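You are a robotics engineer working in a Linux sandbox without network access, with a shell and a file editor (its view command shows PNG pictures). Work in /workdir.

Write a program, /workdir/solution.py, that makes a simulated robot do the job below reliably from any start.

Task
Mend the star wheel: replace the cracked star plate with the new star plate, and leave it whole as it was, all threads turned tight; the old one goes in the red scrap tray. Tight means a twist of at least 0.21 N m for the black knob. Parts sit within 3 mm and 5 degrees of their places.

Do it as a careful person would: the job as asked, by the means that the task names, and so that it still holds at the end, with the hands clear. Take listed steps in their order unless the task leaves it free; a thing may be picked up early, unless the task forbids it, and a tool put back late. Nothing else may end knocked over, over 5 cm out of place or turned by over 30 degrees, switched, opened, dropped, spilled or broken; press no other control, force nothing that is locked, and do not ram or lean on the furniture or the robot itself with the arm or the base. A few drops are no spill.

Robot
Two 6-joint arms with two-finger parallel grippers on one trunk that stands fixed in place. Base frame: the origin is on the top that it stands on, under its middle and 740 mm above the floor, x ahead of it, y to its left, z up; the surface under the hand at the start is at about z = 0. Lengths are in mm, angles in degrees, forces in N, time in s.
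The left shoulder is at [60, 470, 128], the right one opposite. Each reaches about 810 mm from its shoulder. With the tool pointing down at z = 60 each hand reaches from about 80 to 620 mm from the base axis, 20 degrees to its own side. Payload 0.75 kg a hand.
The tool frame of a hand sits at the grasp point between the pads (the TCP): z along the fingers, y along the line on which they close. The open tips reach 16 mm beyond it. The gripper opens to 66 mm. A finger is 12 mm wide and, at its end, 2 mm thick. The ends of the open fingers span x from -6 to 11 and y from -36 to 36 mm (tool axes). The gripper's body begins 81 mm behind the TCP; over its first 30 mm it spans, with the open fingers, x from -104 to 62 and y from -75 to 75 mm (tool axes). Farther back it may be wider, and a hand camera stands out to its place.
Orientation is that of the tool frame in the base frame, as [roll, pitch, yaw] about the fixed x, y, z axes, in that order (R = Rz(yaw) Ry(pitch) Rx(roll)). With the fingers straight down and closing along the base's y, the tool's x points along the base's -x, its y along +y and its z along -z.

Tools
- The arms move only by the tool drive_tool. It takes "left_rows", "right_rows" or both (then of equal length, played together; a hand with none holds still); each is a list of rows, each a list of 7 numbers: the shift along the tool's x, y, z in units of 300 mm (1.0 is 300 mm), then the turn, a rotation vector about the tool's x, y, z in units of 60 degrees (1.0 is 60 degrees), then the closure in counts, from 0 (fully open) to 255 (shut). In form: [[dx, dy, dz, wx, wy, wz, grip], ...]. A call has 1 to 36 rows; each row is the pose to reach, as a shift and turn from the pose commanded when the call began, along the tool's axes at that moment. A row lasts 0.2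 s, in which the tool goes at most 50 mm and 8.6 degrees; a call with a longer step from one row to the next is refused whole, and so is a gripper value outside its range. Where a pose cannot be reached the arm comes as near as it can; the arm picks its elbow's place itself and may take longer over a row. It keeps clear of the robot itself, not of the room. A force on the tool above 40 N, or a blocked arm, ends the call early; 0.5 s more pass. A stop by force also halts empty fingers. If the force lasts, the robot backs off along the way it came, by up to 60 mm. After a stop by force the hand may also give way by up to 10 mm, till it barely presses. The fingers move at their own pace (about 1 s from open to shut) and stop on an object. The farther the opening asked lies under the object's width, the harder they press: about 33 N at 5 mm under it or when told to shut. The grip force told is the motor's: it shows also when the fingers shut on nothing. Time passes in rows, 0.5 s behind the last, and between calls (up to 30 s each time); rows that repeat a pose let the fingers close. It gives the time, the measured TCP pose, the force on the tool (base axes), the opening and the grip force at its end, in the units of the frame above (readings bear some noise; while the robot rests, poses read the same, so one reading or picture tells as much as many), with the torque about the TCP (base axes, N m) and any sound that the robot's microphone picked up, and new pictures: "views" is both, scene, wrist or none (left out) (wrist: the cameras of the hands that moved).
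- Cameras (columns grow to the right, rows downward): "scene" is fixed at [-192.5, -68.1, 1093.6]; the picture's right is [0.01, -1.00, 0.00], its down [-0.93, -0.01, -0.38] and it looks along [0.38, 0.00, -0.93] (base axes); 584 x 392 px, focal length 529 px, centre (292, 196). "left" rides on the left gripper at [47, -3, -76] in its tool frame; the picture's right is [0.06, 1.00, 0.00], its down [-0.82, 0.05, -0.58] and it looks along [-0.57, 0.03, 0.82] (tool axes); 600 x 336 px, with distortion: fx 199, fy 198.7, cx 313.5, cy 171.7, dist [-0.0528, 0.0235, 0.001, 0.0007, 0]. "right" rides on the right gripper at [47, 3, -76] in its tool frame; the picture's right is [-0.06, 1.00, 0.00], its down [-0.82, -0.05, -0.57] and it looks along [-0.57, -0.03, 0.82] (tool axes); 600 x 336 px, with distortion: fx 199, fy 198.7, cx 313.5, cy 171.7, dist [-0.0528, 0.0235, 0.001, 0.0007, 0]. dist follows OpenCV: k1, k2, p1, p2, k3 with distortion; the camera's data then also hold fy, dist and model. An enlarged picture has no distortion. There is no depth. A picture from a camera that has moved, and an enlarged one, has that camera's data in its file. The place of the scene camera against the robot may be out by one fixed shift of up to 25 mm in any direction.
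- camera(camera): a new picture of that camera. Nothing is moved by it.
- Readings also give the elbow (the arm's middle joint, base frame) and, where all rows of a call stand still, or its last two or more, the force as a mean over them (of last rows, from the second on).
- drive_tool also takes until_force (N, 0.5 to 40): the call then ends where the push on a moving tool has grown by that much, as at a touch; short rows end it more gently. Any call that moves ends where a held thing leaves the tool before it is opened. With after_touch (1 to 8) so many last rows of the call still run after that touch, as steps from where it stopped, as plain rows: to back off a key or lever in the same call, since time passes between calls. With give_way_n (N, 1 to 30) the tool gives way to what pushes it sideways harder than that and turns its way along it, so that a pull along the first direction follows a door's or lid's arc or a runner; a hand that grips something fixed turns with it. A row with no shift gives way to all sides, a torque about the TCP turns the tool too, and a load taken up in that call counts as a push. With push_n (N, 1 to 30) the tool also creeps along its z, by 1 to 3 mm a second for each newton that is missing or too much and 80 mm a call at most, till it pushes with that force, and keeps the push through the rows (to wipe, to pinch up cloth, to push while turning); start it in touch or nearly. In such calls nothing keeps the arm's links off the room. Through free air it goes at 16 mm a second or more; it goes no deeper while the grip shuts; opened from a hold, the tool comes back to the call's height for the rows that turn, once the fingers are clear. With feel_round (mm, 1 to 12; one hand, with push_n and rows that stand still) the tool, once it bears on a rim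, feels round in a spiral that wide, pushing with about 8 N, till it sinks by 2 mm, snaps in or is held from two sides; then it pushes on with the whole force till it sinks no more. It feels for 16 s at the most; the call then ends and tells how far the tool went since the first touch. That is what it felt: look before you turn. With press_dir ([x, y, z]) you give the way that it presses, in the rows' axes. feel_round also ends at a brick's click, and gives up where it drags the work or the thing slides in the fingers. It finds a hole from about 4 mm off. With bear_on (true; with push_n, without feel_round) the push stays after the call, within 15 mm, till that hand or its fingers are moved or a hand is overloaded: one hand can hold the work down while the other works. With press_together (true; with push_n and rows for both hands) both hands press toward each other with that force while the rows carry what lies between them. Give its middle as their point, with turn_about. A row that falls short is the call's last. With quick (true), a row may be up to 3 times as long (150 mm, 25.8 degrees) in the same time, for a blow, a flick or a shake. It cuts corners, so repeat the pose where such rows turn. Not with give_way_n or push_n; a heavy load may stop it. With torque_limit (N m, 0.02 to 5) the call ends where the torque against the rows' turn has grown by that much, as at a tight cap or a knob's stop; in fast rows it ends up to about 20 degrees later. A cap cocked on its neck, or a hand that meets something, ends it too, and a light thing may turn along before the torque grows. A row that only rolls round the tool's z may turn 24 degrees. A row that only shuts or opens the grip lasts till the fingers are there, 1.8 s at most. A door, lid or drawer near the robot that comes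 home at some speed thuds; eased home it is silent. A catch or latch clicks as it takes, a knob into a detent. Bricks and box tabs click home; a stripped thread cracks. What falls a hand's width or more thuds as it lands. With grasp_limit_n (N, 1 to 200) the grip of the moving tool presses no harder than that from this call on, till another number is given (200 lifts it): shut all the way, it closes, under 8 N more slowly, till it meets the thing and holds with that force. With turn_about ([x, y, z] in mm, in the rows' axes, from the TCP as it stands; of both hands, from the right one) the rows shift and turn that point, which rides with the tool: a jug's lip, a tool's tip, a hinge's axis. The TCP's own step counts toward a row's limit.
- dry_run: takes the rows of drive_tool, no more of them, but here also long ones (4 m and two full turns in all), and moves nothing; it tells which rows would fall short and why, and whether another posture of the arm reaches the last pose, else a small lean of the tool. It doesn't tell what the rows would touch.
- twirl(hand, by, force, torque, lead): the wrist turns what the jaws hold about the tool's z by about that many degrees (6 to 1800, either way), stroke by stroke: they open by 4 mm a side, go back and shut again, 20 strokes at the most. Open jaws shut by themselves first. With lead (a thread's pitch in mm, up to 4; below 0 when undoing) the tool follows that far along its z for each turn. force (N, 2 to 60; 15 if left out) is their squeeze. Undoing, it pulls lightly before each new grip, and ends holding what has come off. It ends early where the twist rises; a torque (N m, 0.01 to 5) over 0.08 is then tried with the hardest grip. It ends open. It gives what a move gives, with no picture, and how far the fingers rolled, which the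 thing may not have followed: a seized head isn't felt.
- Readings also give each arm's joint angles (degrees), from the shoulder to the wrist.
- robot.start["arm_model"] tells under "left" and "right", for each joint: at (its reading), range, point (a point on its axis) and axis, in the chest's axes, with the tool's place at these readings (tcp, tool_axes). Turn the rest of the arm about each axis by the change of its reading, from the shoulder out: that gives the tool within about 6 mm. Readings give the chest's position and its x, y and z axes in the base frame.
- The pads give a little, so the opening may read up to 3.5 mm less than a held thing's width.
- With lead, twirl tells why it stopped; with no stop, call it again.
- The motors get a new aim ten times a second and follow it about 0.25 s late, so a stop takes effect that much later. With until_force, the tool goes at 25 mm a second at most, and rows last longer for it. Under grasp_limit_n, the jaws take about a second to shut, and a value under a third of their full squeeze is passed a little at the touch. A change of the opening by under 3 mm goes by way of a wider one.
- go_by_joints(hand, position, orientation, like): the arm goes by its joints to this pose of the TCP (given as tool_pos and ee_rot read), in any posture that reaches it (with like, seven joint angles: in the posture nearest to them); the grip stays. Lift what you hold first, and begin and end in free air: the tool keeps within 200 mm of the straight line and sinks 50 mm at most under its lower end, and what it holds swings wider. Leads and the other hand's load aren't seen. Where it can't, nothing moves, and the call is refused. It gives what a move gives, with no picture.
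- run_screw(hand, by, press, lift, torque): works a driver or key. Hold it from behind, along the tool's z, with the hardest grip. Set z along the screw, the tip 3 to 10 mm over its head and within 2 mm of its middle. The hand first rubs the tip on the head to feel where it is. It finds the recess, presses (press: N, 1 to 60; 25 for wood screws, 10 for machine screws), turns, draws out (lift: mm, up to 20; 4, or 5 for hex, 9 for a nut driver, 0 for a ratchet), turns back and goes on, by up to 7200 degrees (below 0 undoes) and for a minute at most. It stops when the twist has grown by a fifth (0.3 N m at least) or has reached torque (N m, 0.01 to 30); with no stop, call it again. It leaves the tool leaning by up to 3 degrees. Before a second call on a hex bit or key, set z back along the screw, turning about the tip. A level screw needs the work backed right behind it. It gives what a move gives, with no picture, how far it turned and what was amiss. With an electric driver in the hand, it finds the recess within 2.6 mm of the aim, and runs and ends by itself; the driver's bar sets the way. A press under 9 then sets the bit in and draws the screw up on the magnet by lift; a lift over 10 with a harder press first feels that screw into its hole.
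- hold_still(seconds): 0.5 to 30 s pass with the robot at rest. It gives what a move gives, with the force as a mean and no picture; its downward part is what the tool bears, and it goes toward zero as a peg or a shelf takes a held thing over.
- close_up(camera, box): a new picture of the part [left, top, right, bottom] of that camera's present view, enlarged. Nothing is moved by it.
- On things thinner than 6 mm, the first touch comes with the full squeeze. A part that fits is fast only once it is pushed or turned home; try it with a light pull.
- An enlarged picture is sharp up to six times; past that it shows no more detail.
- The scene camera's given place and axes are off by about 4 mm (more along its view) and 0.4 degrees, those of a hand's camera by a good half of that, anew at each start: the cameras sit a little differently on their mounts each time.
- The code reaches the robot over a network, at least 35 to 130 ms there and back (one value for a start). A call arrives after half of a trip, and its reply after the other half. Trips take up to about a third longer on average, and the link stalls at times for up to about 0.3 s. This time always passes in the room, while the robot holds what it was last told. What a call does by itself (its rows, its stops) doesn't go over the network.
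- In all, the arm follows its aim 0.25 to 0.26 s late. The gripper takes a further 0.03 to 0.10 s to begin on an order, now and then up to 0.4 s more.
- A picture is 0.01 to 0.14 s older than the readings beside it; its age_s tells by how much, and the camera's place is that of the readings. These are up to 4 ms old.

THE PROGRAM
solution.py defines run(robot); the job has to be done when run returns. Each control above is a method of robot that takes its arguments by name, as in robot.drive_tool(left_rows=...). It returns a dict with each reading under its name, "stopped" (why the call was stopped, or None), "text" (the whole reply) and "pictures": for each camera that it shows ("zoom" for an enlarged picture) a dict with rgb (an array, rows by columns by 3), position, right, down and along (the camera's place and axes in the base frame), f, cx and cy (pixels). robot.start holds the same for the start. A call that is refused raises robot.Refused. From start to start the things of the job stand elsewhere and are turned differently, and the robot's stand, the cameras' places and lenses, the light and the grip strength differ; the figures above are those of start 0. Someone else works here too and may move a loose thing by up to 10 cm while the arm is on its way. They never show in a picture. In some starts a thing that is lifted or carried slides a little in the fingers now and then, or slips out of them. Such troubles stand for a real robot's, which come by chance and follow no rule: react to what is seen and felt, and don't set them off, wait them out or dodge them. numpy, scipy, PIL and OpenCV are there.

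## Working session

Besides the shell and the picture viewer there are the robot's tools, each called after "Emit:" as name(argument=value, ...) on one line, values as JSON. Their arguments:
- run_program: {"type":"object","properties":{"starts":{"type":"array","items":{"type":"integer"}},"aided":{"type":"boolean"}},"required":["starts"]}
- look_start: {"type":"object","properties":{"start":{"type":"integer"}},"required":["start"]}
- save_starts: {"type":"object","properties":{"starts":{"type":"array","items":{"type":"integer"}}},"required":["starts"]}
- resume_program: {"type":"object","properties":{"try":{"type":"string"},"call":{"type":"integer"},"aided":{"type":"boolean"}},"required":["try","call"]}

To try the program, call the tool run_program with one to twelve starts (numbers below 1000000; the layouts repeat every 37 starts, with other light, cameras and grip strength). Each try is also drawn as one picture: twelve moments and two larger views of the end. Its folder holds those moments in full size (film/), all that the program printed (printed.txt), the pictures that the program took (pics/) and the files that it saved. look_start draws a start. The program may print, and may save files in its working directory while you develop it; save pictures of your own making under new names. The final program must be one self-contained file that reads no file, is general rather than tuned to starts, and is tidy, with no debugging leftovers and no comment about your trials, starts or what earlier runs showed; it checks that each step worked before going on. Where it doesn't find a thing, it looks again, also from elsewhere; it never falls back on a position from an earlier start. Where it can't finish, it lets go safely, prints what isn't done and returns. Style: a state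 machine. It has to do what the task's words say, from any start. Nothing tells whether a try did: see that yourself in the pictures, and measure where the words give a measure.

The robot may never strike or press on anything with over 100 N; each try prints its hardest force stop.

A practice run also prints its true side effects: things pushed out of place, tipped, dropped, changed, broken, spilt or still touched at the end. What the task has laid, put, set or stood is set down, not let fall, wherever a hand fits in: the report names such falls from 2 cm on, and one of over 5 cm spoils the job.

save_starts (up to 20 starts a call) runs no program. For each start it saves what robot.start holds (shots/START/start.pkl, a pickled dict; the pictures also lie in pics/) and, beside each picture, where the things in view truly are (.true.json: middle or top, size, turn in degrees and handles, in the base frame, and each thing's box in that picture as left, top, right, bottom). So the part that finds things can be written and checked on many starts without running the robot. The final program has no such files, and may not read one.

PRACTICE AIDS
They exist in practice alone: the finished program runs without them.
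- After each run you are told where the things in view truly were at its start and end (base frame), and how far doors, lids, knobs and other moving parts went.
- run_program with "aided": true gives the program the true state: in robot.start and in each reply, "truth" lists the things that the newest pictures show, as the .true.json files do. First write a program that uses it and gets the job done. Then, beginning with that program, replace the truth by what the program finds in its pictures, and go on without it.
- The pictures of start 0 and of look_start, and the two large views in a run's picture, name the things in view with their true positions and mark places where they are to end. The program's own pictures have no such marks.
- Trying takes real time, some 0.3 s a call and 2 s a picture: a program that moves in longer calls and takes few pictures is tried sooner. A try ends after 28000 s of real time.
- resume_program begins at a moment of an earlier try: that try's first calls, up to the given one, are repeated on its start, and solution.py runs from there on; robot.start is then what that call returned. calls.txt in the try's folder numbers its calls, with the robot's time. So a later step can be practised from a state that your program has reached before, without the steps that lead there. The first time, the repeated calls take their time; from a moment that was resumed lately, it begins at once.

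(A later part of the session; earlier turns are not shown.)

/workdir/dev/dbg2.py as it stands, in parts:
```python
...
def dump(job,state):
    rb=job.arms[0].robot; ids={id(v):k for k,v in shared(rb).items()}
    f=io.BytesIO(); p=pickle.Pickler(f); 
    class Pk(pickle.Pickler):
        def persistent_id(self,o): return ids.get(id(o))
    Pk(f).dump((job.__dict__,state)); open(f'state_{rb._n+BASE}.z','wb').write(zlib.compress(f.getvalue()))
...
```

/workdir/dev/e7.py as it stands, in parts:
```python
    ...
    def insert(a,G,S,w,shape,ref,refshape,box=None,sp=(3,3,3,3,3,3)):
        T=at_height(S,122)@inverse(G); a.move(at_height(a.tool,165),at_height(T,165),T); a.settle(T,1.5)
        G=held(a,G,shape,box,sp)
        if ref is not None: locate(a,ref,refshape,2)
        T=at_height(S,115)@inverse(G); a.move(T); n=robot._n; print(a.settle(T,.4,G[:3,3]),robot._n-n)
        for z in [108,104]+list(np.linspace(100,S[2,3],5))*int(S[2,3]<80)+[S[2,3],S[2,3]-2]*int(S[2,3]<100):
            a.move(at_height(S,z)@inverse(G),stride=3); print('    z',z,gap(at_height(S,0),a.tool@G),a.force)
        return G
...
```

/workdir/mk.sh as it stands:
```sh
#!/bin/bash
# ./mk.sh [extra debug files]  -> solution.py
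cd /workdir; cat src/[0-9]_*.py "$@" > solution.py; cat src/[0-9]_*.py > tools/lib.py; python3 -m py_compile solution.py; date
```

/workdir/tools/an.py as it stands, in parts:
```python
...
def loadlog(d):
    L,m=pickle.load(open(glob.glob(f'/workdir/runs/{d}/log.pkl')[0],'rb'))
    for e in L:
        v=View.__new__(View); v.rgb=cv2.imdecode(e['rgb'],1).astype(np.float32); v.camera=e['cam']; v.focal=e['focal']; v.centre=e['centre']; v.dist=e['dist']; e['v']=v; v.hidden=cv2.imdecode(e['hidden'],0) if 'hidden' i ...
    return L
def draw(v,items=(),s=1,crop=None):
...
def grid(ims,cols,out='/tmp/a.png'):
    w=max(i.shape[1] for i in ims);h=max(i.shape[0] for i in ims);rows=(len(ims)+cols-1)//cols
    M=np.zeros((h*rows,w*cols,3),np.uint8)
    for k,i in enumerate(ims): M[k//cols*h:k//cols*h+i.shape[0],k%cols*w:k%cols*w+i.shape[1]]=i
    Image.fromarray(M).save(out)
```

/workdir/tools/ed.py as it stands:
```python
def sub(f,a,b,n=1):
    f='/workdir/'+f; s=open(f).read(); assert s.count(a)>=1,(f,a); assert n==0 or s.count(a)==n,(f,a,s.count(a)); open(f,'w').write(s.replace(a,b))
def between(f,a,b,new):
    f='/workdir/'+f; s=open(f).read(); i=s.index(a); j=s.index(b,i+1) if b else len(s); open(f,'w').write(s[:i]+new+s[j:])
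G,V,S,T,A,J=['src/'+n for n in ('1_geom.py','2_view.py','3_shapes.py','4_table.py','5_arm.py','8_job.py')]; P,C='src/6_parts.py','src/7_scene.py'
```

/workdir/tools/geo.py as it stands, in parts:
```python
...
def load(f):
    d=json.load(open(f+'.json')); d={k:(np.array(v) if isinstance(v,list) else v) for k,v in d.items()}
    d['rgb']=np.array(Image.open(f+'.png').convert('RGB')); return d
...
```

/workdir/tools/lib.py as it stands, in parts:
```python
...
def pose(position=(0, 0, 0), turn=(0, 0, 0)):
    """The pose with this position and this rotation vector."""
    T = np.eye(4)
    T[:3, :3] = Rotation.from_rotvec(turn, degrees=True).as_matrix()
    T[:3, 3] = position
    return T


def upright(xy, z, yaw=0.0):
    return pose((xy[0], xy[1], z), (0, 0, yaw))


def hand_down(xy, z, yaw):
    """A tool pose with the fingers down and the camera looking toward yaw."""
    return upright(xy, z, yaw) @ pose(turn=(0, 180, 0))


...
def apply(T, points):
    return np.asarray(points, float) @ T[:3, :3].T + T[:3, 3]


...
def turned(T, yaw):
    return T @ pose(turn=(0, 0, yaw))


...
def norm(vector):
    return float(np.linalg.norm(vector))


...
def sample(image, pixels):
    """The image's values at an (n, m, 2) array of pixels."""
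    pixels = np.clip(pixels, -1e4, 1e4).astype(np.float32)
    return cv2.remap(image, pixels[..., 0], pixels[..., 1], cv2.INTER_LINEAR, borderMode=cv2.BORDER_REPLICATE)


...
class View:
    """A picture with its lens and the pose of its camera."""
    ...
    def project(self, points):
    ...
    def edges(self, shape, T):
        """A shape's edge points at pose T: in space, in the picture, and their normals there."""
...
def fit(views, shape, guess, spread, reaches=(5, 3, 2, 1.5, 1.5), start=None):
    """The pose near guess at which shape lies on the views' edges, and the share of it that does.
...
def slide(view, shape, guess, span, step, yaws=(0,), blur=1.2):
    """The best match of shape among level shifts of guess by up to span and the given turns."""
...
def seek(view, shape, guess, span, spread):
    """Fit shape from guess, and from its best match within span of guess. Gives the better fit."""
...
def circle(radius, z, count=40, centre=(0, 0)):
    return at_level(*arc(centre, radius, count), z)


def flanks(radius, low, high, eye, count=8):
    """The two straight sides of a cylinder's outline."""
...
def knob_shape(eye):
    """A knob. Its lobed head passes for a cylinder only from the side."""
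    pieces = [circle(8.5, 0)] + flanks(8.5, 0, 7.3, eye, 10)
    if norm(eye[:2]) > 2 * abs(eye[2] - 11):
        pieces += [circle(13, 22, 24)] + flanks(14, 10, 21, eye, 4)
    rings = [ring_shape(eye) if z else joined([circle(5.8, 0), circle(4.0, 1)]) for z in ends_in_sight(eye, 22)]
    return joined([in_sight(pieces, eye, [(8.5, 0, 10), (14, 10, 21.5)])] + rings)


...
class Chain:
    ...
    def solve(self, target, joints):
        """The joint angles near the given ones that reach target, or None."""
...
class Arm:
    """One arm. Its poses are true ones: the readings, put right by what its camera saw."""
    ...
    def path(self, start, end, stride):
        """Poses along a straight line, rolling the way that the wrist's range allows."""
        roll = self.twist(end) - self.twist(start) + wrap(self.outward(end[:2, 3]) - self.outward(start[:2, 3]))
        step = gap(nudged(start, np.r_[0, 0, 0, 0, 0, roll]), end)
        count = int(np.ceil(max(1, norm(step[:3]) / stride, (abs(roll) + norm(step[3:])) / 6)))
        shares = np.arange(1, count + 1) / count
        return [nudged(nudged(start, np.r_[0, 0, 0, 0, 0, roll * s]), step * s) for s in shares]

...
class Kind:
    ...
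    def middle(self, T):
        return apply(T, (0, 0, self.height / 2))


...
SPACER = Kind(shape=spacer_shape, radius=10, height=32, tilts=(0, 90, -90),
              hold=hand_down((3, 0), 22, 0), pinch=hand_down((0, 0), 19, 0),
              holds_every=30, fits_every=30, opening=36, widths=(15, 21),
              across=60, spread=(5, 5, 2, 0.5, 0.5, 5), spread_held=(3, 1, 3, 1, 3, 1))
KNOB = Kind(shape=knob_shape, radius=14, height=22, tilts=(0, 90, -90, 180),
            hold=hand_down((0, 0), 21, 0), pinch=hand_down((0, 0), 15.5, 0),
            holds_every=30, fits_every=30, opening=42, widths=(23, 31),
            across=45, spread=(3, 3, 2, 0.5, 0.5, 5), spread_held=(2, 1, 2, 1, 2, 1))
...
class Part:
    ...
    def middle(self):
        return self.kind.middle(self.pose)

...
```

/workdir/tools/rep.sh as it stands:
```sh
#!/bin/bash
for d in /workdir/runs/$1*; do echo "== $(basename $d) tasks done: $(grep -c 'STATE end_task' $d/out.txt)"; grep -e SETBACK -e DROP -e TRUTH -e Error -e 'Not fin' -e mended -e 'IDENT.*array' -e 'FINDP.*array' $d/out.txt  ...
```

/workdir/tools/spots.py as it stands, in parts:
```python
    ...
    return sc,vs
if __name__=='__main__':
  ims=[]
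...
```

```bash
cd /workdir && grep -h 'seek.*sight_part knob' runs/019_start0/out.txt | sed -n '5,12p' | cut -c1-150; grep -h 'seek.*sight_part knob' runs/019_start13/out.txt | tail -n 14| cut -c1-150; cat > /tmp/m.py <<'E'
import sys; sys.path.insert(0,'/workdir/tools')
from an import *
L=loadlog('019_start0'); ims=[]
for k in (86,87,88,91,92):
    v=L[k]['v']; print(k,L[k]['by'],v.camera[:3,3])
    if L[k]['by']!='sight_part': continue
    T,s=seek(v,lambda e:circle(6,22),upright((365,370),0),8,(5,5,.01,.01,.01,.01))
    rr=np.arange(3,10,.05); P=np.array([circle(r,22,60)[0] for r in rr]); pr=sample(v.rgb,v.project(apply(T,P)))
    g=np.sqrt((np.gradient(pr,axis=0)**2).mean(2)).mean(1)
    print([(round(rr[i],2),round(float(g[i]),1)) for i in range(1,len(g)-1) if g[i]>g[i-1] and g[i]>=g[i+1] and g[i]>.5])
    ims.append(draw(v))
grid(ims[:4],2)
E
python3 /tmp/m.py
```

```text
    seek 88 sight_part knob_shape 0.76 [ 0.28  0.45  2.68 -0.09 -0.08  0.1 ] -> [365.07 369.49  -6.74] 1.0
    seek 92 sight_part knob_shape 0.78 [-1.02 -2.3   3.76 -0.   -0.1  -0.06] -> [365.09 368.96  -9.16] 1.3
    seek 93 sight_part knob_shape 0.78 [-0.45  0.38  2.1  -0.01 -0.05 -0.01] -> [364.64 369.33  -7.05] 1.2
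    seek 97 sight_part knob_shape 0.78 [-1.26 -2.03  3.4   0.01 -0.08 -0.07] -> [364.66 369.25  -8.93] 1.1
    seek 98 sight_part knob_shape 0.81 [ 0.46  0.01  2.82 -0.09 -0.06  0.13] -> [365.12 369.26  -6.12] 1.0
    seek 101 sight_part knob_shape 0.49 [-3.66 -0.03 -1.44 -0.01 -0.04 -0.  ] -> [342.34 399.97  -1.44] 0.0
    seek 106 sight_part knob_shape 0.78 [ 0.85  0.61  3.39  0.   -0.05 -0.03] -> [344.89 400.25  -9.01] 1.2
    seek 107 sight_part knob_shape 0.78 [-0.23 -0.14  1.78 -0.02  0.04  0.06] -> [344.66 400.12  -7.23] 1.2
    seek 311 sight_part knob_shape 0.9 [ 1.47  0.13  0.6  -0.   -0.01  0.  ] -> [383.61 406.54   2.39] 0.1
    seek 312 sight_part knob_shape 0.94 [ 0.05  0.02 -0.38  0.04  0.1  -0.  ] -> [383.66 406.56   2.01] 0.0
    seek 316 sight_part knob_shape 0.96 [-0.89  0.73  2.61 -0.02 -0.08  0.  ] -> [387.48 406.49   2.37] 0.0
    seek 317 sight_part knob_shape 0.96 [-0.33 -0.24  1.01 -0.07 -0.17  0.  ] -> [387.16 406.25   3.38] 0.2
    seek 335 sight_part knob_shape 0.99 [ 1.27  0.28  0.79 -0.06 -0.05 -0.01] -> [398.5  354.62   3.09] 0.2
    seek 336 sight_part knob_shape 0.95 [-0.07  0.07  0.09 -0.08 -0.13  0.01] -> [398.43 354.69   3.18] 0.4
    seek 341 sight_part knob_shape 0.35 [ 6.39  4.91 -1.21 -0.03 -0.06 -0.11] -> [385.94 286.12  30.99] 1.0
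    seek 345 sight_part knob_shape 0.24 [ 6.46  5.09 -2.54 -0.13 -0.19 -0.41] -> [385.71 285.32  31.47] 1.7
    seek 349 sight_part knob_shape 0.22 [-6.32 -2.01  2.85  0.06 -0.05  0.19] -> [371.68 278.87  46.42] 1.4
    seek 353 sight_part knob_shape 0.37 [ 6.61  6.25 -2.22 -0.15 -0.36 -0.68] -> [386.18 286.32  30.59] 1.2
    seek 357 sight_part knob_shape 0.16 [ 8.58 -2.12  0.2   0.04  0.05  0.12] -> [387.03 278.57  38.85] 2.0
    seek 361 sight_part knob_shape 0.66 [ 4.4   2.38  0.92 -0.07 -0.23 -0.25] -> [383.89 282.56  33.78] 0.8
    seek 362 sight_part knob_shape 0.61 [-0.68 -1.38 -1.95 -0.14 -0.28 -0.28] -> [383.21 281.19  31.83] 0.6
    seek 365 sight_part knob_shape 0.5 [ 6.63  2.62  0.94 -0.   -0.05 -3.99] -> [429.63 328.62  14.94] 89.9
86 check_spot [277.6  412.14 297.26]
87 sight_part [341.92 411.47 152.47]
[(np.float64(3.25), 0.8), (np.float64(3.45), 0.6), (np.float64(3.65), 0.8), (np.float64(4.15), 3.0), (np.float64(4.35), 2.7), (np.float64(4.6), 4.0), (np.float64(5.0), 1.0), (np.float64(5.25), 5.9), (np.float64(5.55), 1.0), (np.float64(6.05), 10.2), (np.float64(9.1), 4.6), (np.float64(9.35), 1.1), (np.float64(9.55), 1.3)]
88 sight_part [339.35 408.37 113.29]
[(np.float64(3.2), 0.7), (np.float64(3.45), 0.6), (np.float64(4.0), 3.9), (np.float64(4.75), 3.0), (np.float64(5.25), 5.5), (np.float64(5.6), 0.7), (np.float64(6.05), 9.4), (np.float64(9.1), 5.3), (np.float64(9.5), 3.1), (np.float64(9.85), 2.9)]
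91 check_spot [279.3  411.04 298.08]
92 sight_part [338.86 411.   150.81]
[(np.float64(3.5), 0.8), (np.float64(3.65), 0.8), (np.float64(4.15), 3.2), (np.float64(4.35), 2.8), (np.float64(4.65), 4.0), (np.float64(5.25), 5.8), (np.float64(5.55), 1.0), (np.float64(6.05), 9.8), (np.float64(9.1), 4.0)]
```

View /tmp/a.png

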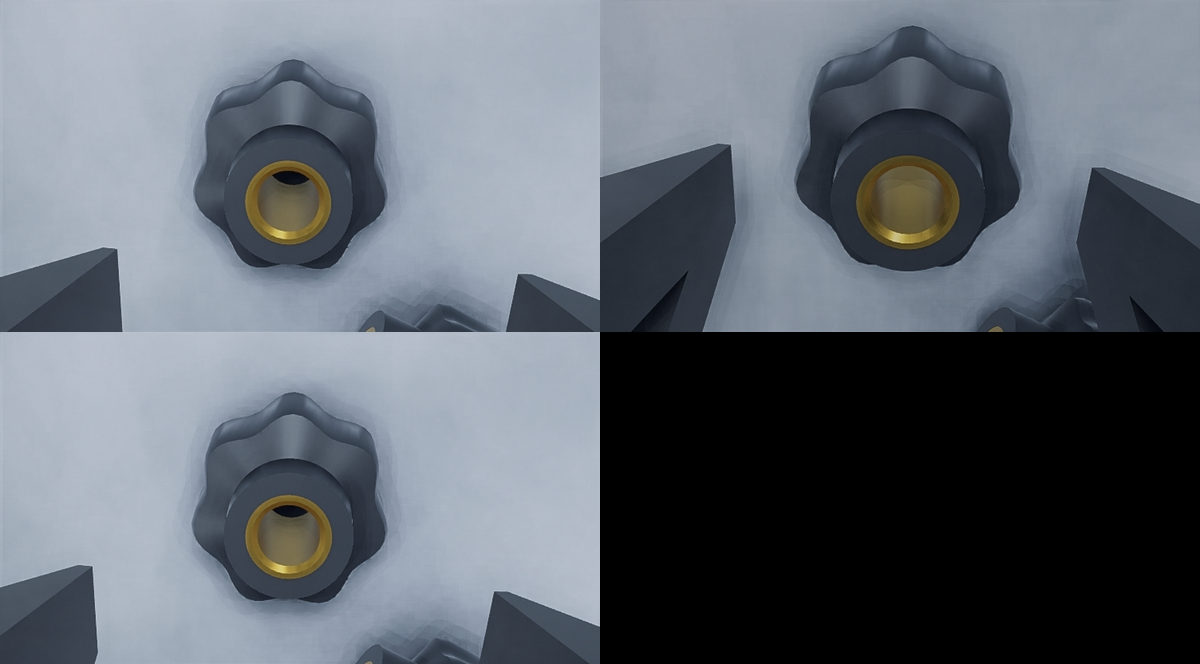

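```bash
cd /workdir && python3 - <<'E'
import sys; sys.path.insert(0,'tools')
from ed import *
sub(S,'[circle(8.5, 0)] + flanks(8.5, 0, 7.3, eye, 10)','[circle(9, 0)] + flanks(9, 0, 7.3, eye, 10)')
sub(S,'circle(5.8, 0), circle(4.0, 1)','circle(6, 0), circle(5.2, 0, 20)')
sub(S,'[(8.5, 0, 10), (14','[(9, 0, 10), (14')
E
./mk.sh dev/dbg2.py; sed -i 's/8\.5/9/g; s/if name!=.knob. and t is None and k%4: continue/if name!="knob" or t is None: continue/' /tmp/k.py; python3 /tmp/k.py
```

```text
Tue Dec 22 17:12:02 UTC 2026
0 81 180 0: 0.87 0.76 n80 dz-0|60: 0.85 0.53 n106 dz1|90: 0.83 0.65 n79 dz-1|180: 0.86 0.98 n120 dz1
0 90 180 0: 0.86 0.95 n80 dz-11|60: 0.85 0.59 n112 dz-4|90: 0.84 0.60 n81 dz-3|180: 0.85 0.98 n120 dz1
12 59 0 0: 0.87 1.00 n80 dz-4|60: 0.85 0.43 n110 dz-0|90: 0.81 0.49 n79 dz2|180: 0.84 0.23 n120 dz-3
13 62 0 0: 0.86 0.99 n80 dz-2|60: 0.83 0.55 n107 dz2|90: 0.78 0.42 n155 dz-3|180: 0.83 0.30 n120 dz-2
13 91 0 0: 0.79 0.85 n80 dz-1|60: 0.77 0.56 n99 dz1|90: 0.74 0.56 n137 dz1|180: 0.77 0.36 n120 dz-2
13 315 0 0: 0.89 1.00 n80 dz-0|60: 0.85 0.36 n112 dz2|90: 0.82 0.58 n137 dz0|180: 0.85 0.25 n120 dz-1
13 339 180 0: 0.87 0.79 n80 dz-0|60: 0.85 0.44 n99 dz2|90: 0.83 0.53 n154 dz-1|180: 0.88 0.97 n120 dz3
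13 343 180 0: 0.88 0.76 n80 dz0|60: 0.87 0.37 n107 dz-0|90: 0.84 0.68 n79 dz5|180: 0.89 0.98 n120 dz3
13 367 90 0: 0.85 0.46 n80 dz-2|60: 0.90 0.55 n153 dz8|90: 0.91 0.94 n79 dz1|180: 0.85 0.53 n120 dz-3
3 82 60 0: 0.83 0.50 n91 dz-0|60: 0.90 0.88 n75 dz1|90: 0.89 0.66 n137 dz-1|180: 0.83 0.47 n120 dz2
3 104 60 0: 0.86 0.38 n80 dz1|60: 0.91 0.88 n153 dz-1|90: 0.88 0.67 n79 dz6|180: 0.85 0.39 n120 dz2
7 40 180 0: 0.52 0.88 n80 dz-7|60: 0.52 0.40 n114 dz7|90: 0.49 0.53 n83 dz-2|180: 0.54 0.97 n120 dz5
7 47 60 0: 0.86 0.28 n80 dz-0|60: 0.92 0.75 n113 dz1|90: 0.85 0.38 n80 dz-1|180: 0.85 0.27 n120 dz-0
7 49 60 0: 0.86 0.31 n94 dz1|60: 0.91 0.80 n110 dz4|90: 0.86 0.36 n137 dz1|180: 0.84 0.23 n120 dz0
7 51 60 0: 0.86 0.23 n80 dz-0|60: 0.91 0.79 n107 dz-1|90: 0.84 0.23 n154 dz3|180: 0.84 0.19 n120 dz-0
7 55 60 0: 0.86 0.28 n94 dz-0|60: 0.90 0.74 n104 dz3|90: 0.86 0.31 n120 dz2|180: 0.84 0.27 n120 dz0
7 59 60 0: 0.87 0.42 n91 dz-1|60: 0.91 0.86 n112 dz2|90: 0.87 0.47 n137 dz2|180: 0.84 0.32 n120 dz1
8 61 180 0: 0.88 0.59 n80 dz1|60: 0.87 0.48 n106 dz0|90: 0.85 0.63 n139 dz-2|180: 0.89 0.91 n120 dz1
8 64 180 0: 0.87 0.75 n80 dz-0|60: 0.87 0.57 n112 dz-2|90: 0.85 0.59 n79 dz1|180: 0.87 0.99 n120 dz0
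0.37976908683776855
0
```

```bash
cd /workdir && cat > /tmp/k2.py <<'E'
import sys,time; sys.path.insert(0,'/workdir/tools')
from an import *
from multiprocessing import Pool
cv2.setNumThreads(1)
D=pickle.load(open('/workdir/dev/ident_019.pkl','rb'))
RESTS=dict(knob={0:11,180:11,60:13,90:14},spacer={0:16,90:10})
def one(e):
    d,k,name,place,t,vd=e; kind=dict(knob=KNOB,spacer=SPACER)[name]
    view=View.__new__(View); view.__dict__=vd
    def evidence(T, share): return (2 * share - 1) * len(view.edges(kind.shape, T)[0])
    fits = []
    for tilt,h in RESTS[name].items():
        guesses = [upright(place,place[2]+h,yaw)@pose(turn=(0,tilt,0))@pose((0,0,-kind.height/2)) for yaw in range(0, 360, 12 if tilt % 180 else 360)]
        matches = sorted((slide(view, kind.shape, T, 16, 0.8, blur=2.0) for T in guesses), key=lambda match: -match[1])
        fits += [fit([view], kind.shape, T, (8, 8, 8, 3, 3, 10), (8, 6, 4, 3, 2, 2)) for T, _ in matches[:5]]
    T, share = max(fits, key=lambda found: evidence(*found))
    m=kind.middle(T); u=view.project(m+circle(8,0,20)[0])[None]; o=view.project(m+circle(24,0,20)[0])[None]
    dark=np.median(sample(view.rgb,u)[...,2])/np.median(sample(view.rgb,o)[...,2])
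    return T,share,evidence(T,share),dark
if __name__=='__main__':
    R=Pool(2).map(one,D); pickle.dump(R,open('/tmp/R.pkl','wb'))
E
time python3 /tmp/k2.py; cat > /tmp/k3.py <<'E'
import sys,time; sys.path.insert(0,'/workdir/tools')
from an import *
D=pickle.load(open('/workdir/dev/ident_019.pkl','rb')); R=pickle.load(open('/tmp/R.pkl','rb'))
tl=lambda T:round(np.degrees(np.arccos(T[2,2])))
ims=[]
print([(e[2][0],e[4][1],tl(r[0]),round(r[1],2),round(r[2]),round(float(r[3]),1)) for e,r in zip(D,R) if e[4]])
N=sorted([(e,r) for e,r in zip(D,R) if not e[4] and r[1]>.65 and r[2]>18],key=lambda x:-x[1][2]); print(len(N))
for e,r in N[::max(1,len(N)//55)][:60]:
    v=View.__new__(View); v.__dict__=e[5]; kind=dict(knob=KNOB,spacer=SPACER)[e[2]]; m=kind.middle(r[0])
    u=v.project(m); h=int(v.focal[0]*25/norm(v.camera[:3,3]-m))
    im=cv2.getRectSubPix(draw(v,[(kind.shape,r[0])]),(2*h,2*h),tuple(map(float,u))); im=cv2.resize(im,(120,120),interpolation=cv2.INTER_AREA)
    cv2.putText(im,f"{e[2][0]}{tl(r[0])} {r[1]:.2f} {r[2]:.0f}",(2,12),0,0.4,(255,0,0),1);cv2.putText(im,f"d{r[3]:.1f} z{m[2]-e[3][2]:.0f}",(2,115),0,0.4,(255,0,0),1); ims.append(im)
grid(ims,10)
E
python3 /tmp/k3.py
```

```text
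[('k', 180, 180, 0.98, 116, 0.4), ('k', 180, 179, 0.99, 118, 0.4), ('s', 180, 1, 0.62, 24, 0.9), ('s', 180, 0, 0.73, 47, 0.9), ('s', 180, 0, 0.9, 81, 0.9), ('s', 180, 0, 0.79, 59, 0.9), ('s', 180, 6, 0.9, 80, 0.9), ('k', 0, 0, 1.0, 80, 0.5), ('s', 90, 90, 0.92, 82, 1.0), ('k', 0, 0, 0.99, 78, 0.5), ('k', 0, 4, 0.94, 81, 0.4), ('s', 90, 91, 0.91, 80, 1.0), ('s', 90, 88, 0.9, 78, 1.0), ('s', 90, 90, 0.91, 80, 1.0), ('s', 90, 90, 0.91, 100, 1.0), ('k', 0, 0, 1.0, 80, 0.4), ('k', 180, 179, 0.97, 112, 0.4), ('k', 180, 178, 0.98, 116, 0.4), ('k', 90, 90, 0.94, 69, 0.4), ('s', 90, 91, 0.86, 88, 1.0), ('s', 90, 90, 0.94, 86, 1.1), ('s', 90, 90, 0.94, 86, 1.0), ('k', 60, 60, 0.88, 57, 0.3), ('k', 60, 61, 0.88, 115, 0.4), ('s', 0, 1, 0.99, 99, 1.0), ('s', 0, 0, 0.98, 98, 0.9), ('s', 90, 90, 0.98, 94, 1.0), ('s', 0, 0, 0.98, 96, 1.0), ('s', 90, 90, 1.0, 98, 1.0), ('s', 0, 0, 0.84, 69, 0.9), ('k', 180, 179, 0.94, 106, 0.5), ('k', 60, 59, 0.77, 61, 0.4), ('k', 60, 59, 0.8, 66, 0.4), ('k', 60, 59, 0.81, 66, 0.4), ('k', 60, 59, 0.77, 54, 0.4), ('k', 60, 61, 0.89, 90, 0.4), ('k', 180, 180, 0.92, 100, 0.4), ('k', 180, 180, 0.99, 118, 0.4)]
35
real	4m3.543s
user	6m33.212s
sys	0m37.733s
```

View /tmp/a.png

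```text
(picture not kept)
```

```bash
cd /workdir && grep -n "circle(9, 0)\|circle(6, 0)" src/3_shapes.py
python3 tools/spots.py 019_start8 019_start13 019_start3 019_start7 019_start1 019_start0 019_start10 019_start12 2>&1 | cut -c1-160
```

```text
132:    pieces = [circle(9, 0)] + flanks(9, 0, 7.3, eye, 10)
135:    rings = [ring_shape(eye) if z else joined([circle(6, 0), circle(5.2, 0, 20)]) for z in ends_in_sight(eye, 22)]
019_start8 [232.04 302.9   24.  ] 0.79 [[225.0, 303.0, 29.0]]
[(-1, -20), (-1, 0), (-1, -7), (-2, -9), (-1, -20), (-1, -12), (-1, -20)]
019_start13 [253.81 340.96  24.  ] 0.84 [[253.0, 343.0, 29.0]]
[(-1, 0), (-1, 0), (-1, -1), (-2, -9), (-1, -5), (-1, -20), (-1, 0)]
019_start3 [234.19 199.14  24.  ] 0.76 [[236.0, 200.0, 29.0]]
[(-1, -1), (-1, -4), (-1, -5), (-2, -8), (-1, -20), (-1, -7), (-1, 0)]
019_start7 [114.44 277.05  24.  ] 0.85 [[109.0, 277.0, 29.0]]
[(-1, -20), (-1, 0), (-1, 0), (-2, -9), (-1, -20), (-1, -14), (-2, -20)]
019_start1 [226.34 220.02  24.  ] 0.83 [[226.0, 215.0, 29.0]]
[(-1, 0), (-1, -3), (-1, -4), (-2, -9), (-1, -1), (-1, -7), (-1, -1)]
019_start0 [244.59 315.01  24.  ] 0.81 [[247.0, 314.0, 29.0]]
[(-1, 0), (-1, -1), (-1, 0), (-2, -10), (-1, -3), (-1, -19), (-1, 0)]
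019_start10 [ 30.08 249.33  24.  ] 0.69 [[29.0, 248.0, 29.0]]
[(-99, -5), (-2, -5), (-1, -5), (-2, -9), (-41, -1), (-2, 0), (-1, 0)]
019_start12 [232.84 346.14  24.  ] 0.73 [[231.0, 347.0, 29.0]]
[(-1, -13), (-1, -20), (-1, 0), (-2, -9), (-1, -20), (-1, -17), (-1, -17)]
```

View /tmp/a.png

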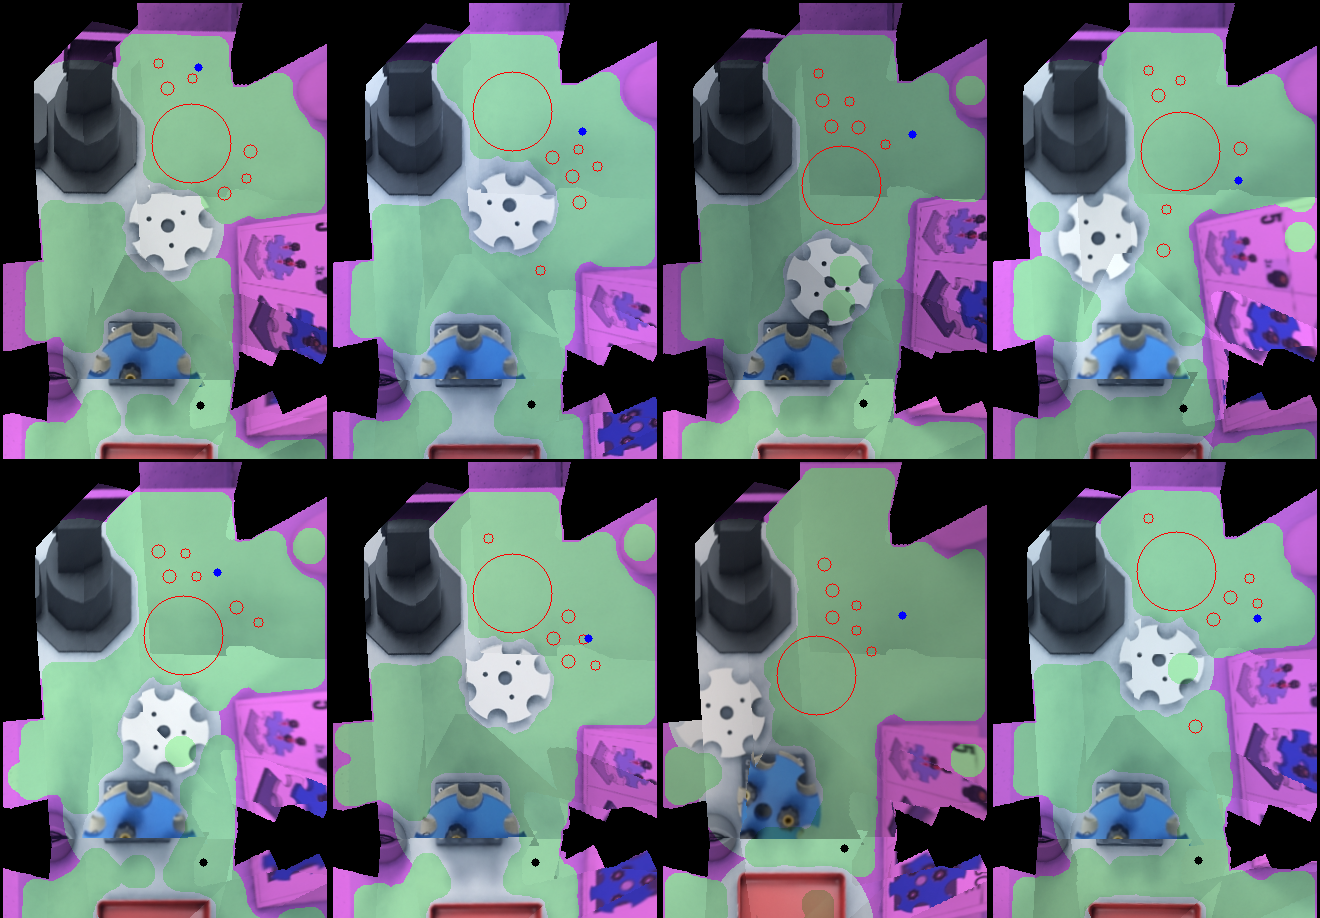

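```bash
cd /workdir && grep -B14 -m1 'SETBACK 607' runs/019_start6/out.txt | sed 's/  */ /g' | cut -c1-150; echo; tools/rep.sh 019_start12 30 130 | tail -n +10; tools/rep.sh 019_start13 40 130 | tail -n +10
```

```text
 . 595 866.6 l [160.35 78.24 124.93] tw -14 ln 1.8 w 18.7 F [1.3, -3.2, 3.1] -0.02
 seek 162 sight_load spacer_shape 1.0 [-0. -0.01 0.02 0. 0.02 -0. ] -> [ 3.22 0.05 22.93] 1.7
 . 597 869.3 l [160.31 78. 88.42] tw -15 ln 2.4 w 18.7 F [1.1, -6.0, 3.2] -0.02
 . 598 870.1 l [160.2 78.1 87.12] tw -15 ln 2.4 w 18.7 F [1.2, -6.5, 4.6] -0.01
 . 599 870.9 l [160.19 78.11 84.9 ] tw -15 ln 2.2 w 18.7 F [0.1, -5.5, 4.4] -0.05
 . 600 871.7 l [160.48 77.92 82.99] tw -15 ln 2.1 w 18.7 F [1.1, -5.7, 3.4] 0.01
 . 601 872.5 l [160.46 77.92 80.88] tw -15 ln 2.1 w 18.7 F [0.8, -4.2, 6.7] -0.06
 . 602 873.3 l [160.46 77.92 80.88] tw -15 ln 2.1 w 18.7 F [0.9, -4.1, 12.9] -0.01
 . 603 874.5 l [160.46 77.92 80.88] tw -15 ln 2.1 w 18.7 F [0.7, -1.2, 1.0] -0.02
 . 604 875.5 l [159.98 79.03 80.66] tw -15 ln 1.8 w 35.3 F [0.8, 1.3, 1.0] 0.02
 . 605 877.5 l [159.59 85.34 145.5 ] tw -15 ln 0.6 w 35.3 F [-0.2, -1.2, -3.5] 0.02
STATE check_seat 605 spacer to the wheel 
 seek 163 sight_wheel shape 0.93 [-0.08 0.04 -0.16 -0.01 -0.02 -0.08] -> [178.92 50.33 49.84] 0.0
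 seek 164 sight_part spacer_shape 0.86 [-0.48 -0.89 -2.99 0.49 0.38 0.03] -> [160.58 80.61 57.01] 0.6
SETBACK 607 the spacer is not seated ['check_seat']

 DROP spacer to the table row 18 of 25
SETBACK 383 the held thing left the tool ['lay', 'set_down', 'travel']
 TRUTH spacer {(297, 422, 9): 90} last [396.0 430.5 103.6 ]
 IDENT 114 [300. 422. 0.] (([300.4, 423.7 , 10.0]), 90) 0.6
SETBACK 405 the hand fell short ['pick', 'move', 'follow']
 TRUTH spacer {(297, 422, 9): 90} last [301.1 427.5 9.3]
 IDENT 124 [300. 424. 0.] (([299.5, 423.6, 9.3]), 90) 0.5
SETBACK 426 the hand fell short ['pick', 'move', 'follow']
 TRUTH spacer {(297, 422, 9): 90} last [300.9 427.5 9.4]
 IDENT 132 [300. 424. 0.] (([299.4, 423.7, 10.0]), 90) 1.5
SETBACK 445 the hand fell short ['pick', 'move', 'follow']
 TRUTH spacer {(297, 422, 9): 90} last [301.1 427.7 9.4]
 IDENT 141 [300. 424. 0.] (([299.3, 423.8, 9.4 ]), 91) 0.5
SETBACK 465 the hand fell short ['pick', 'move', 'follow']
 TRUTH spacer {(297, 422, 9): 90} last [301.1 427.5 9.0]
 IDENT 151 [300. 424. 0.] (([298.9, 424.1, 9.6]), 90) 0.7
SETBACK 486 the hand fell short ['pick', 'move', 'follow']
 TRUTH spacer {(297, 422, 9): 90} last [300.8 427.8 9.1]
 IDENT 159 [300. 424. 0.] (([299.5, 424.1, 9.7]), 90) 1.3
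SETBACK 505 the hand fell short ['pick', 'move', 'follow']
 TRUTH spacer {(297, 422, 9): 90} last [301.0 427.5 9.1]
 IDENT 168 [300. 424. 0.] (([299.5, 423.6, 9.9]), 90) 0.5
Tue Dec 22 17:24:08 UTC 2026
 DROP blue plate to the table row 1 of 30
SETBACK 349 the held thing left the tool ['lay', 'set_down', 'travel']
 TRUTH blue plate {(175, 50, 97): 0} last [220.2 146.4 155.3]
 FINDP 104 [220. 146.] (([173.6 , 47.1, 98.1]), 0) 0.4
 DROP spacer to the table row 22 of 23
SETBACK 402 the held thing left the tool ['lay', 'set_down', 'travel']
 TRUTH spacer {(499, 507, 9): 90} last [430.5 423.8 55.3]
 IDENT 120 [500. 498. 0.] (([499.9 , 503.6, 12.5]), 91) 0.9
SETBACK 416 stopped in row 9 (left hand): the force on the tool passed its limit at 40 ['pick', 'travel', 'move']
 TRUTH spacer {(499, 507, 9): 90} last [499.9 503.6 12.5]
 IDENT 123 [502. 508. 0.] (([500.5, 504.0, 12.1]), 88) 0.6
SETBACK 429 stopped in row 9 (left hand): the force on the tool passed its limit at 40 ['pick', 'travel', 'move']
 TRUTH spacer {(499, 507, 9): 90} last [500.5 504.0 12.1]
 IDENT 126 [502. 506. 0.] (([501. , 503.6 , 11.0]), 92) 0.8
SETBACK 442 stopped in row 9 (left hand): the force on the tool passed its limit at 40 ['pick', 'travel', 'move']
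 TRUTH spacer {(499, 507, 9): 90} last [501. 503.6 11.0]
 IDENT 129 [500. 508. 0.] (([500.5, 504.2, 11.7]), 88) 0.5
SETBACK 455 stopped in row 9 (left hand): the force on the tool passed its limit at 40 ['pick', 'travel', 'move']
 TRUTH spacer {(499, 507, 9): 90} last [500.5 504.2 11.7]
 IDENT 132 [502. 502. 0.] (([500.2, 504.2, 12.3]), 90) 0.5
SETBACK 468 stopped in row 9 (left hand): the force on the tool passed its limit at 40 ['pick', 'travel', 'move']
 TRUTH spacer {(499, 507, 9): 90} last [500.2 504.2 12.3]
 IDENT 135 [502. 500. 0.] (([500.5, 504.1, 12.2]), 90) 0.8
SETBACK 481 stopped in row 9 (left hand): the force on the tool passed its limit at 40 ['pick', 'travel', 'move']
 TRUTH spacer {(499, 507, 9): 90} last [500.5 504.1 12.2]
 IDENT 138 [502. 500. 0.] (([500.0, 503.7, 12.5]), 87) 1.3
SETBACK 494 stopped in row 10 (left hand): the force on the tool passed its limit at 48 ['pick', 'travel', 'move']
 TRUTH spacer {(499, 507, 9): 90} last [500.0 503.7 12.5]
 IDENT 141 [498. 496. 0.] (([499.5 , 502.2, 13.1]), 89) 0.7
SETBACK 506 the left hand cannot reach [548. 479. 78.] ['pick', 'travel', 'move']
 TRUTH spacer {(499, 505, 9): 90} last [499.5 502.2 13.1]
 IDENT 144 [500. 498. 0.] (([499.9, 502.4, 11.6 ]), 89) 1.5
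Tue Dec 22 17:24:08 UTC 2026
```

```bash
cd /workdir && grep -B14 -m1 'SETBACK 405' runs/019_start12/out.txt | sed 's/  */ /g' | cut -c1-330; python3 - <<'E'
import sys; sys.path.insert(0,'/workdir/tools')
from an import *
L=loadlog('019_start12')
for k in range(115,119): print(k,L[k]['by'],L[k]['joints'],L[k]['tool'][:3,2],L[k]['tool'][:3,0])
E
grep -h 'seek.*sight_part' runs/017_*/out.txt runs/019_*/out.txt | wc -l; grep -h -A2 'STATE check_seat' runs/017_*/out.txt runs/019_*/out.txt | grep 'sight_part\|check_seat spacer\|check_seat shape' | python3 -c "
import sys,re,numpy as np
r={}
for l in sys.stdin:
    if 'seek' not in l: continue
    v=np.array(l[l.index('[')+1:l.index(']')].split(),float); r.setdefault(l.split()[3],[]).append(v)
np.set_printoptions(precision=2,suppress=True)
for k,v in r.items(): v=np.array(v); print(k,len(v),v.mean(0),v.std(0),np.abs(v).max(0))"
```

```text
 IDENT 111 [234. 350. 24.] None 1.1
 IDENT 112 [262. 556. 0.] None 0.6
 IDENT 113 [236. 354. 34.] None 0.7
 IDENT 114 [300. 422. 0.] (array([300.46, 423.7 , 10.05]), 90) 0.6
STATE begin_task 399 spacer to the table 
STATE check_spot 399 spacer to the table 
 . 400 571.1 l [379.63 433.33 219.26] tw 0 ln 0.2 w 66.2 F [-4.5, -0.2, -2.0] 0.02
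STATE take 401 spacer to the table 
 . 402 572.4 l [380.52 433.21 219.14] tw 0 ln 0.2 w 35.7 F [-3.0, 0.3, -2.3] 0.02
STATE pick 402 spacer to the table (array([300.46, 423.7 , 10.05]), 90, 'hold', 36)
 . 403 576.4 l [255.14 468.76 63.02] tw -46 ln 54.2 w 35.7 F [1.0, 0.8, 1.3] -0.01
 seek 116 sight_part spacer_shape 0.95 [ 0.81 3.95 -0.62 -0.13 -0.13 0.41] -> [312.39 416.16 9.32] 89.8
 . 405 577.5 l [262.3 462.83 54.95] tw -43 ln 54.6 w 35.7 F [-0.4, 0.2, 2.8] -0.12
 !! 405 577.5 left [262.3 462.83 54.95] 35.7 ["left hand out of reach, approached as far as the arm can: row 2 (row 2: the arm would meet the robot's body; s"]
SETBACK 405 the hand fell short ['pick', 'move', 'follow']
115 check_spot [  5.5   -7.86 100.45   2.89  87.92  -1.65] [-0. -0. -1.] [-0.99  0.11  0.  ]
116 sight_part [ -55.2   -15.53  163.07   64.     65.8  -146.53] [ 0.56 -0.59 -0.59] [-0.41  0.42 -0.81]
117 search [  8.51 -24.36 103.86   2.8  101.85  -2.16] [-0.02  0.   -1.  ] [-0.99  0.17  0.02]
118 spot_small_part [  8.51 -24.36 103.86   2.8  101.85  -2.16] [-0.02  0.   -1.  ] [-0.99  0.17  0.02]
726
shape 24 [-0.01  0.02 -0.2  -0.    0.01 -0.  ] [0.06 0.07 0.17 0.03 0.02 0.01] [0.26 0.2  0.85 0.08 0.05 0.04]
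spacer_shape 35 [-0.21 -0.   -1.16 -0.11 -0.05  0.  ] [0.37 0.48 0.44 0.27 0.15 0.  ] [1.13 1.   2.99 0.94 0.63 0.03]
```

```bash
cd /workdir && python3 - <<'E'
import sys; sys.path.insert(0,'/workdir/tools')
from an import *
o=[]
for d in sorted(glob.glob('runs/019_*')):
    L=loadlog(d[5:]); S=pickle.load(open(d+'/log.pkl','rb'))[1]
    for s in S:
        if s[1]=='sight_part' and s[2]=='shape' and s[5]==4 and s[7][2,3]>45 and s[8]>.5:
            v=L[s[0]]['v']; o.append((round(s[7][2,3]),*[round(slide(v, holes_shape, turned(s[7], yaw), 1, 0.5)[1],2) for yaw in (0, 60)]))
print(sorted(o))
class R: start=pickle.load(open(f'/workdir/shots/0/start.pkl','rb'))
a=Arm(R,'left'); print(a.chain.limits.T, a.chain.points)
for r in (160,185,220):
  for z in (20,80): print(r,z,a.chain.solve(hand_down(a.shoulder+(r,0),z,0),[0,10,100,0,70,0]))
E
```

```text
[(50, 0.76, 0.05), (50, 0.8, 0.08), (50, 0.82, -0.04), (50, 0.82, 0.09), (50, 0.83, 0.08), (50, 0.84, -0.02), (50, 0.84, 0.01), (50, 0.9, 0.01), (91, 0.3, -0.01), (92, 0.26, 0.01), (92, 0.27, 0.0), (92, 0.29, 0.0), (92, 0.29, 0.02), (92, 0.3, 0.02), (92, 0.31, 0.0), (92, 0.32, 0.0), (92, 0.32, 0.0), (92, 0.34, 0.0), (92, 0.34, 0.01)]
[[-175. -104.    2. -175. -105. -175.]
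 [ 175.   70.  178.  175.  126.  175.]] [[ 59.9 470.   79.9]
 [ 59.9 470.  127.9]
 [ 99.  424.7 427.9]
 [228.1 275.  458.2]
 [292.6 200.2 473.4]
 [291.7 201.1 368.7]]
160 20 [  0.02 -21.57 155.78  -0.    45.85  -0.03]
160 80 [  0.02 -31.92 148.53  -0.    63.44  -0.03]
185 20 [  0.01 -16.13 151.37  -0.    44.81  -0.03]
185 80 [  0.01 -26.01 144.7   -0.    61.37  -0.03]
220 20 [  0.01  -9.38 144.88  -0.    44.55  -0.03]
220 80 [  0.01 -18.5  138.87  -0.    59.69  -0.03]
```

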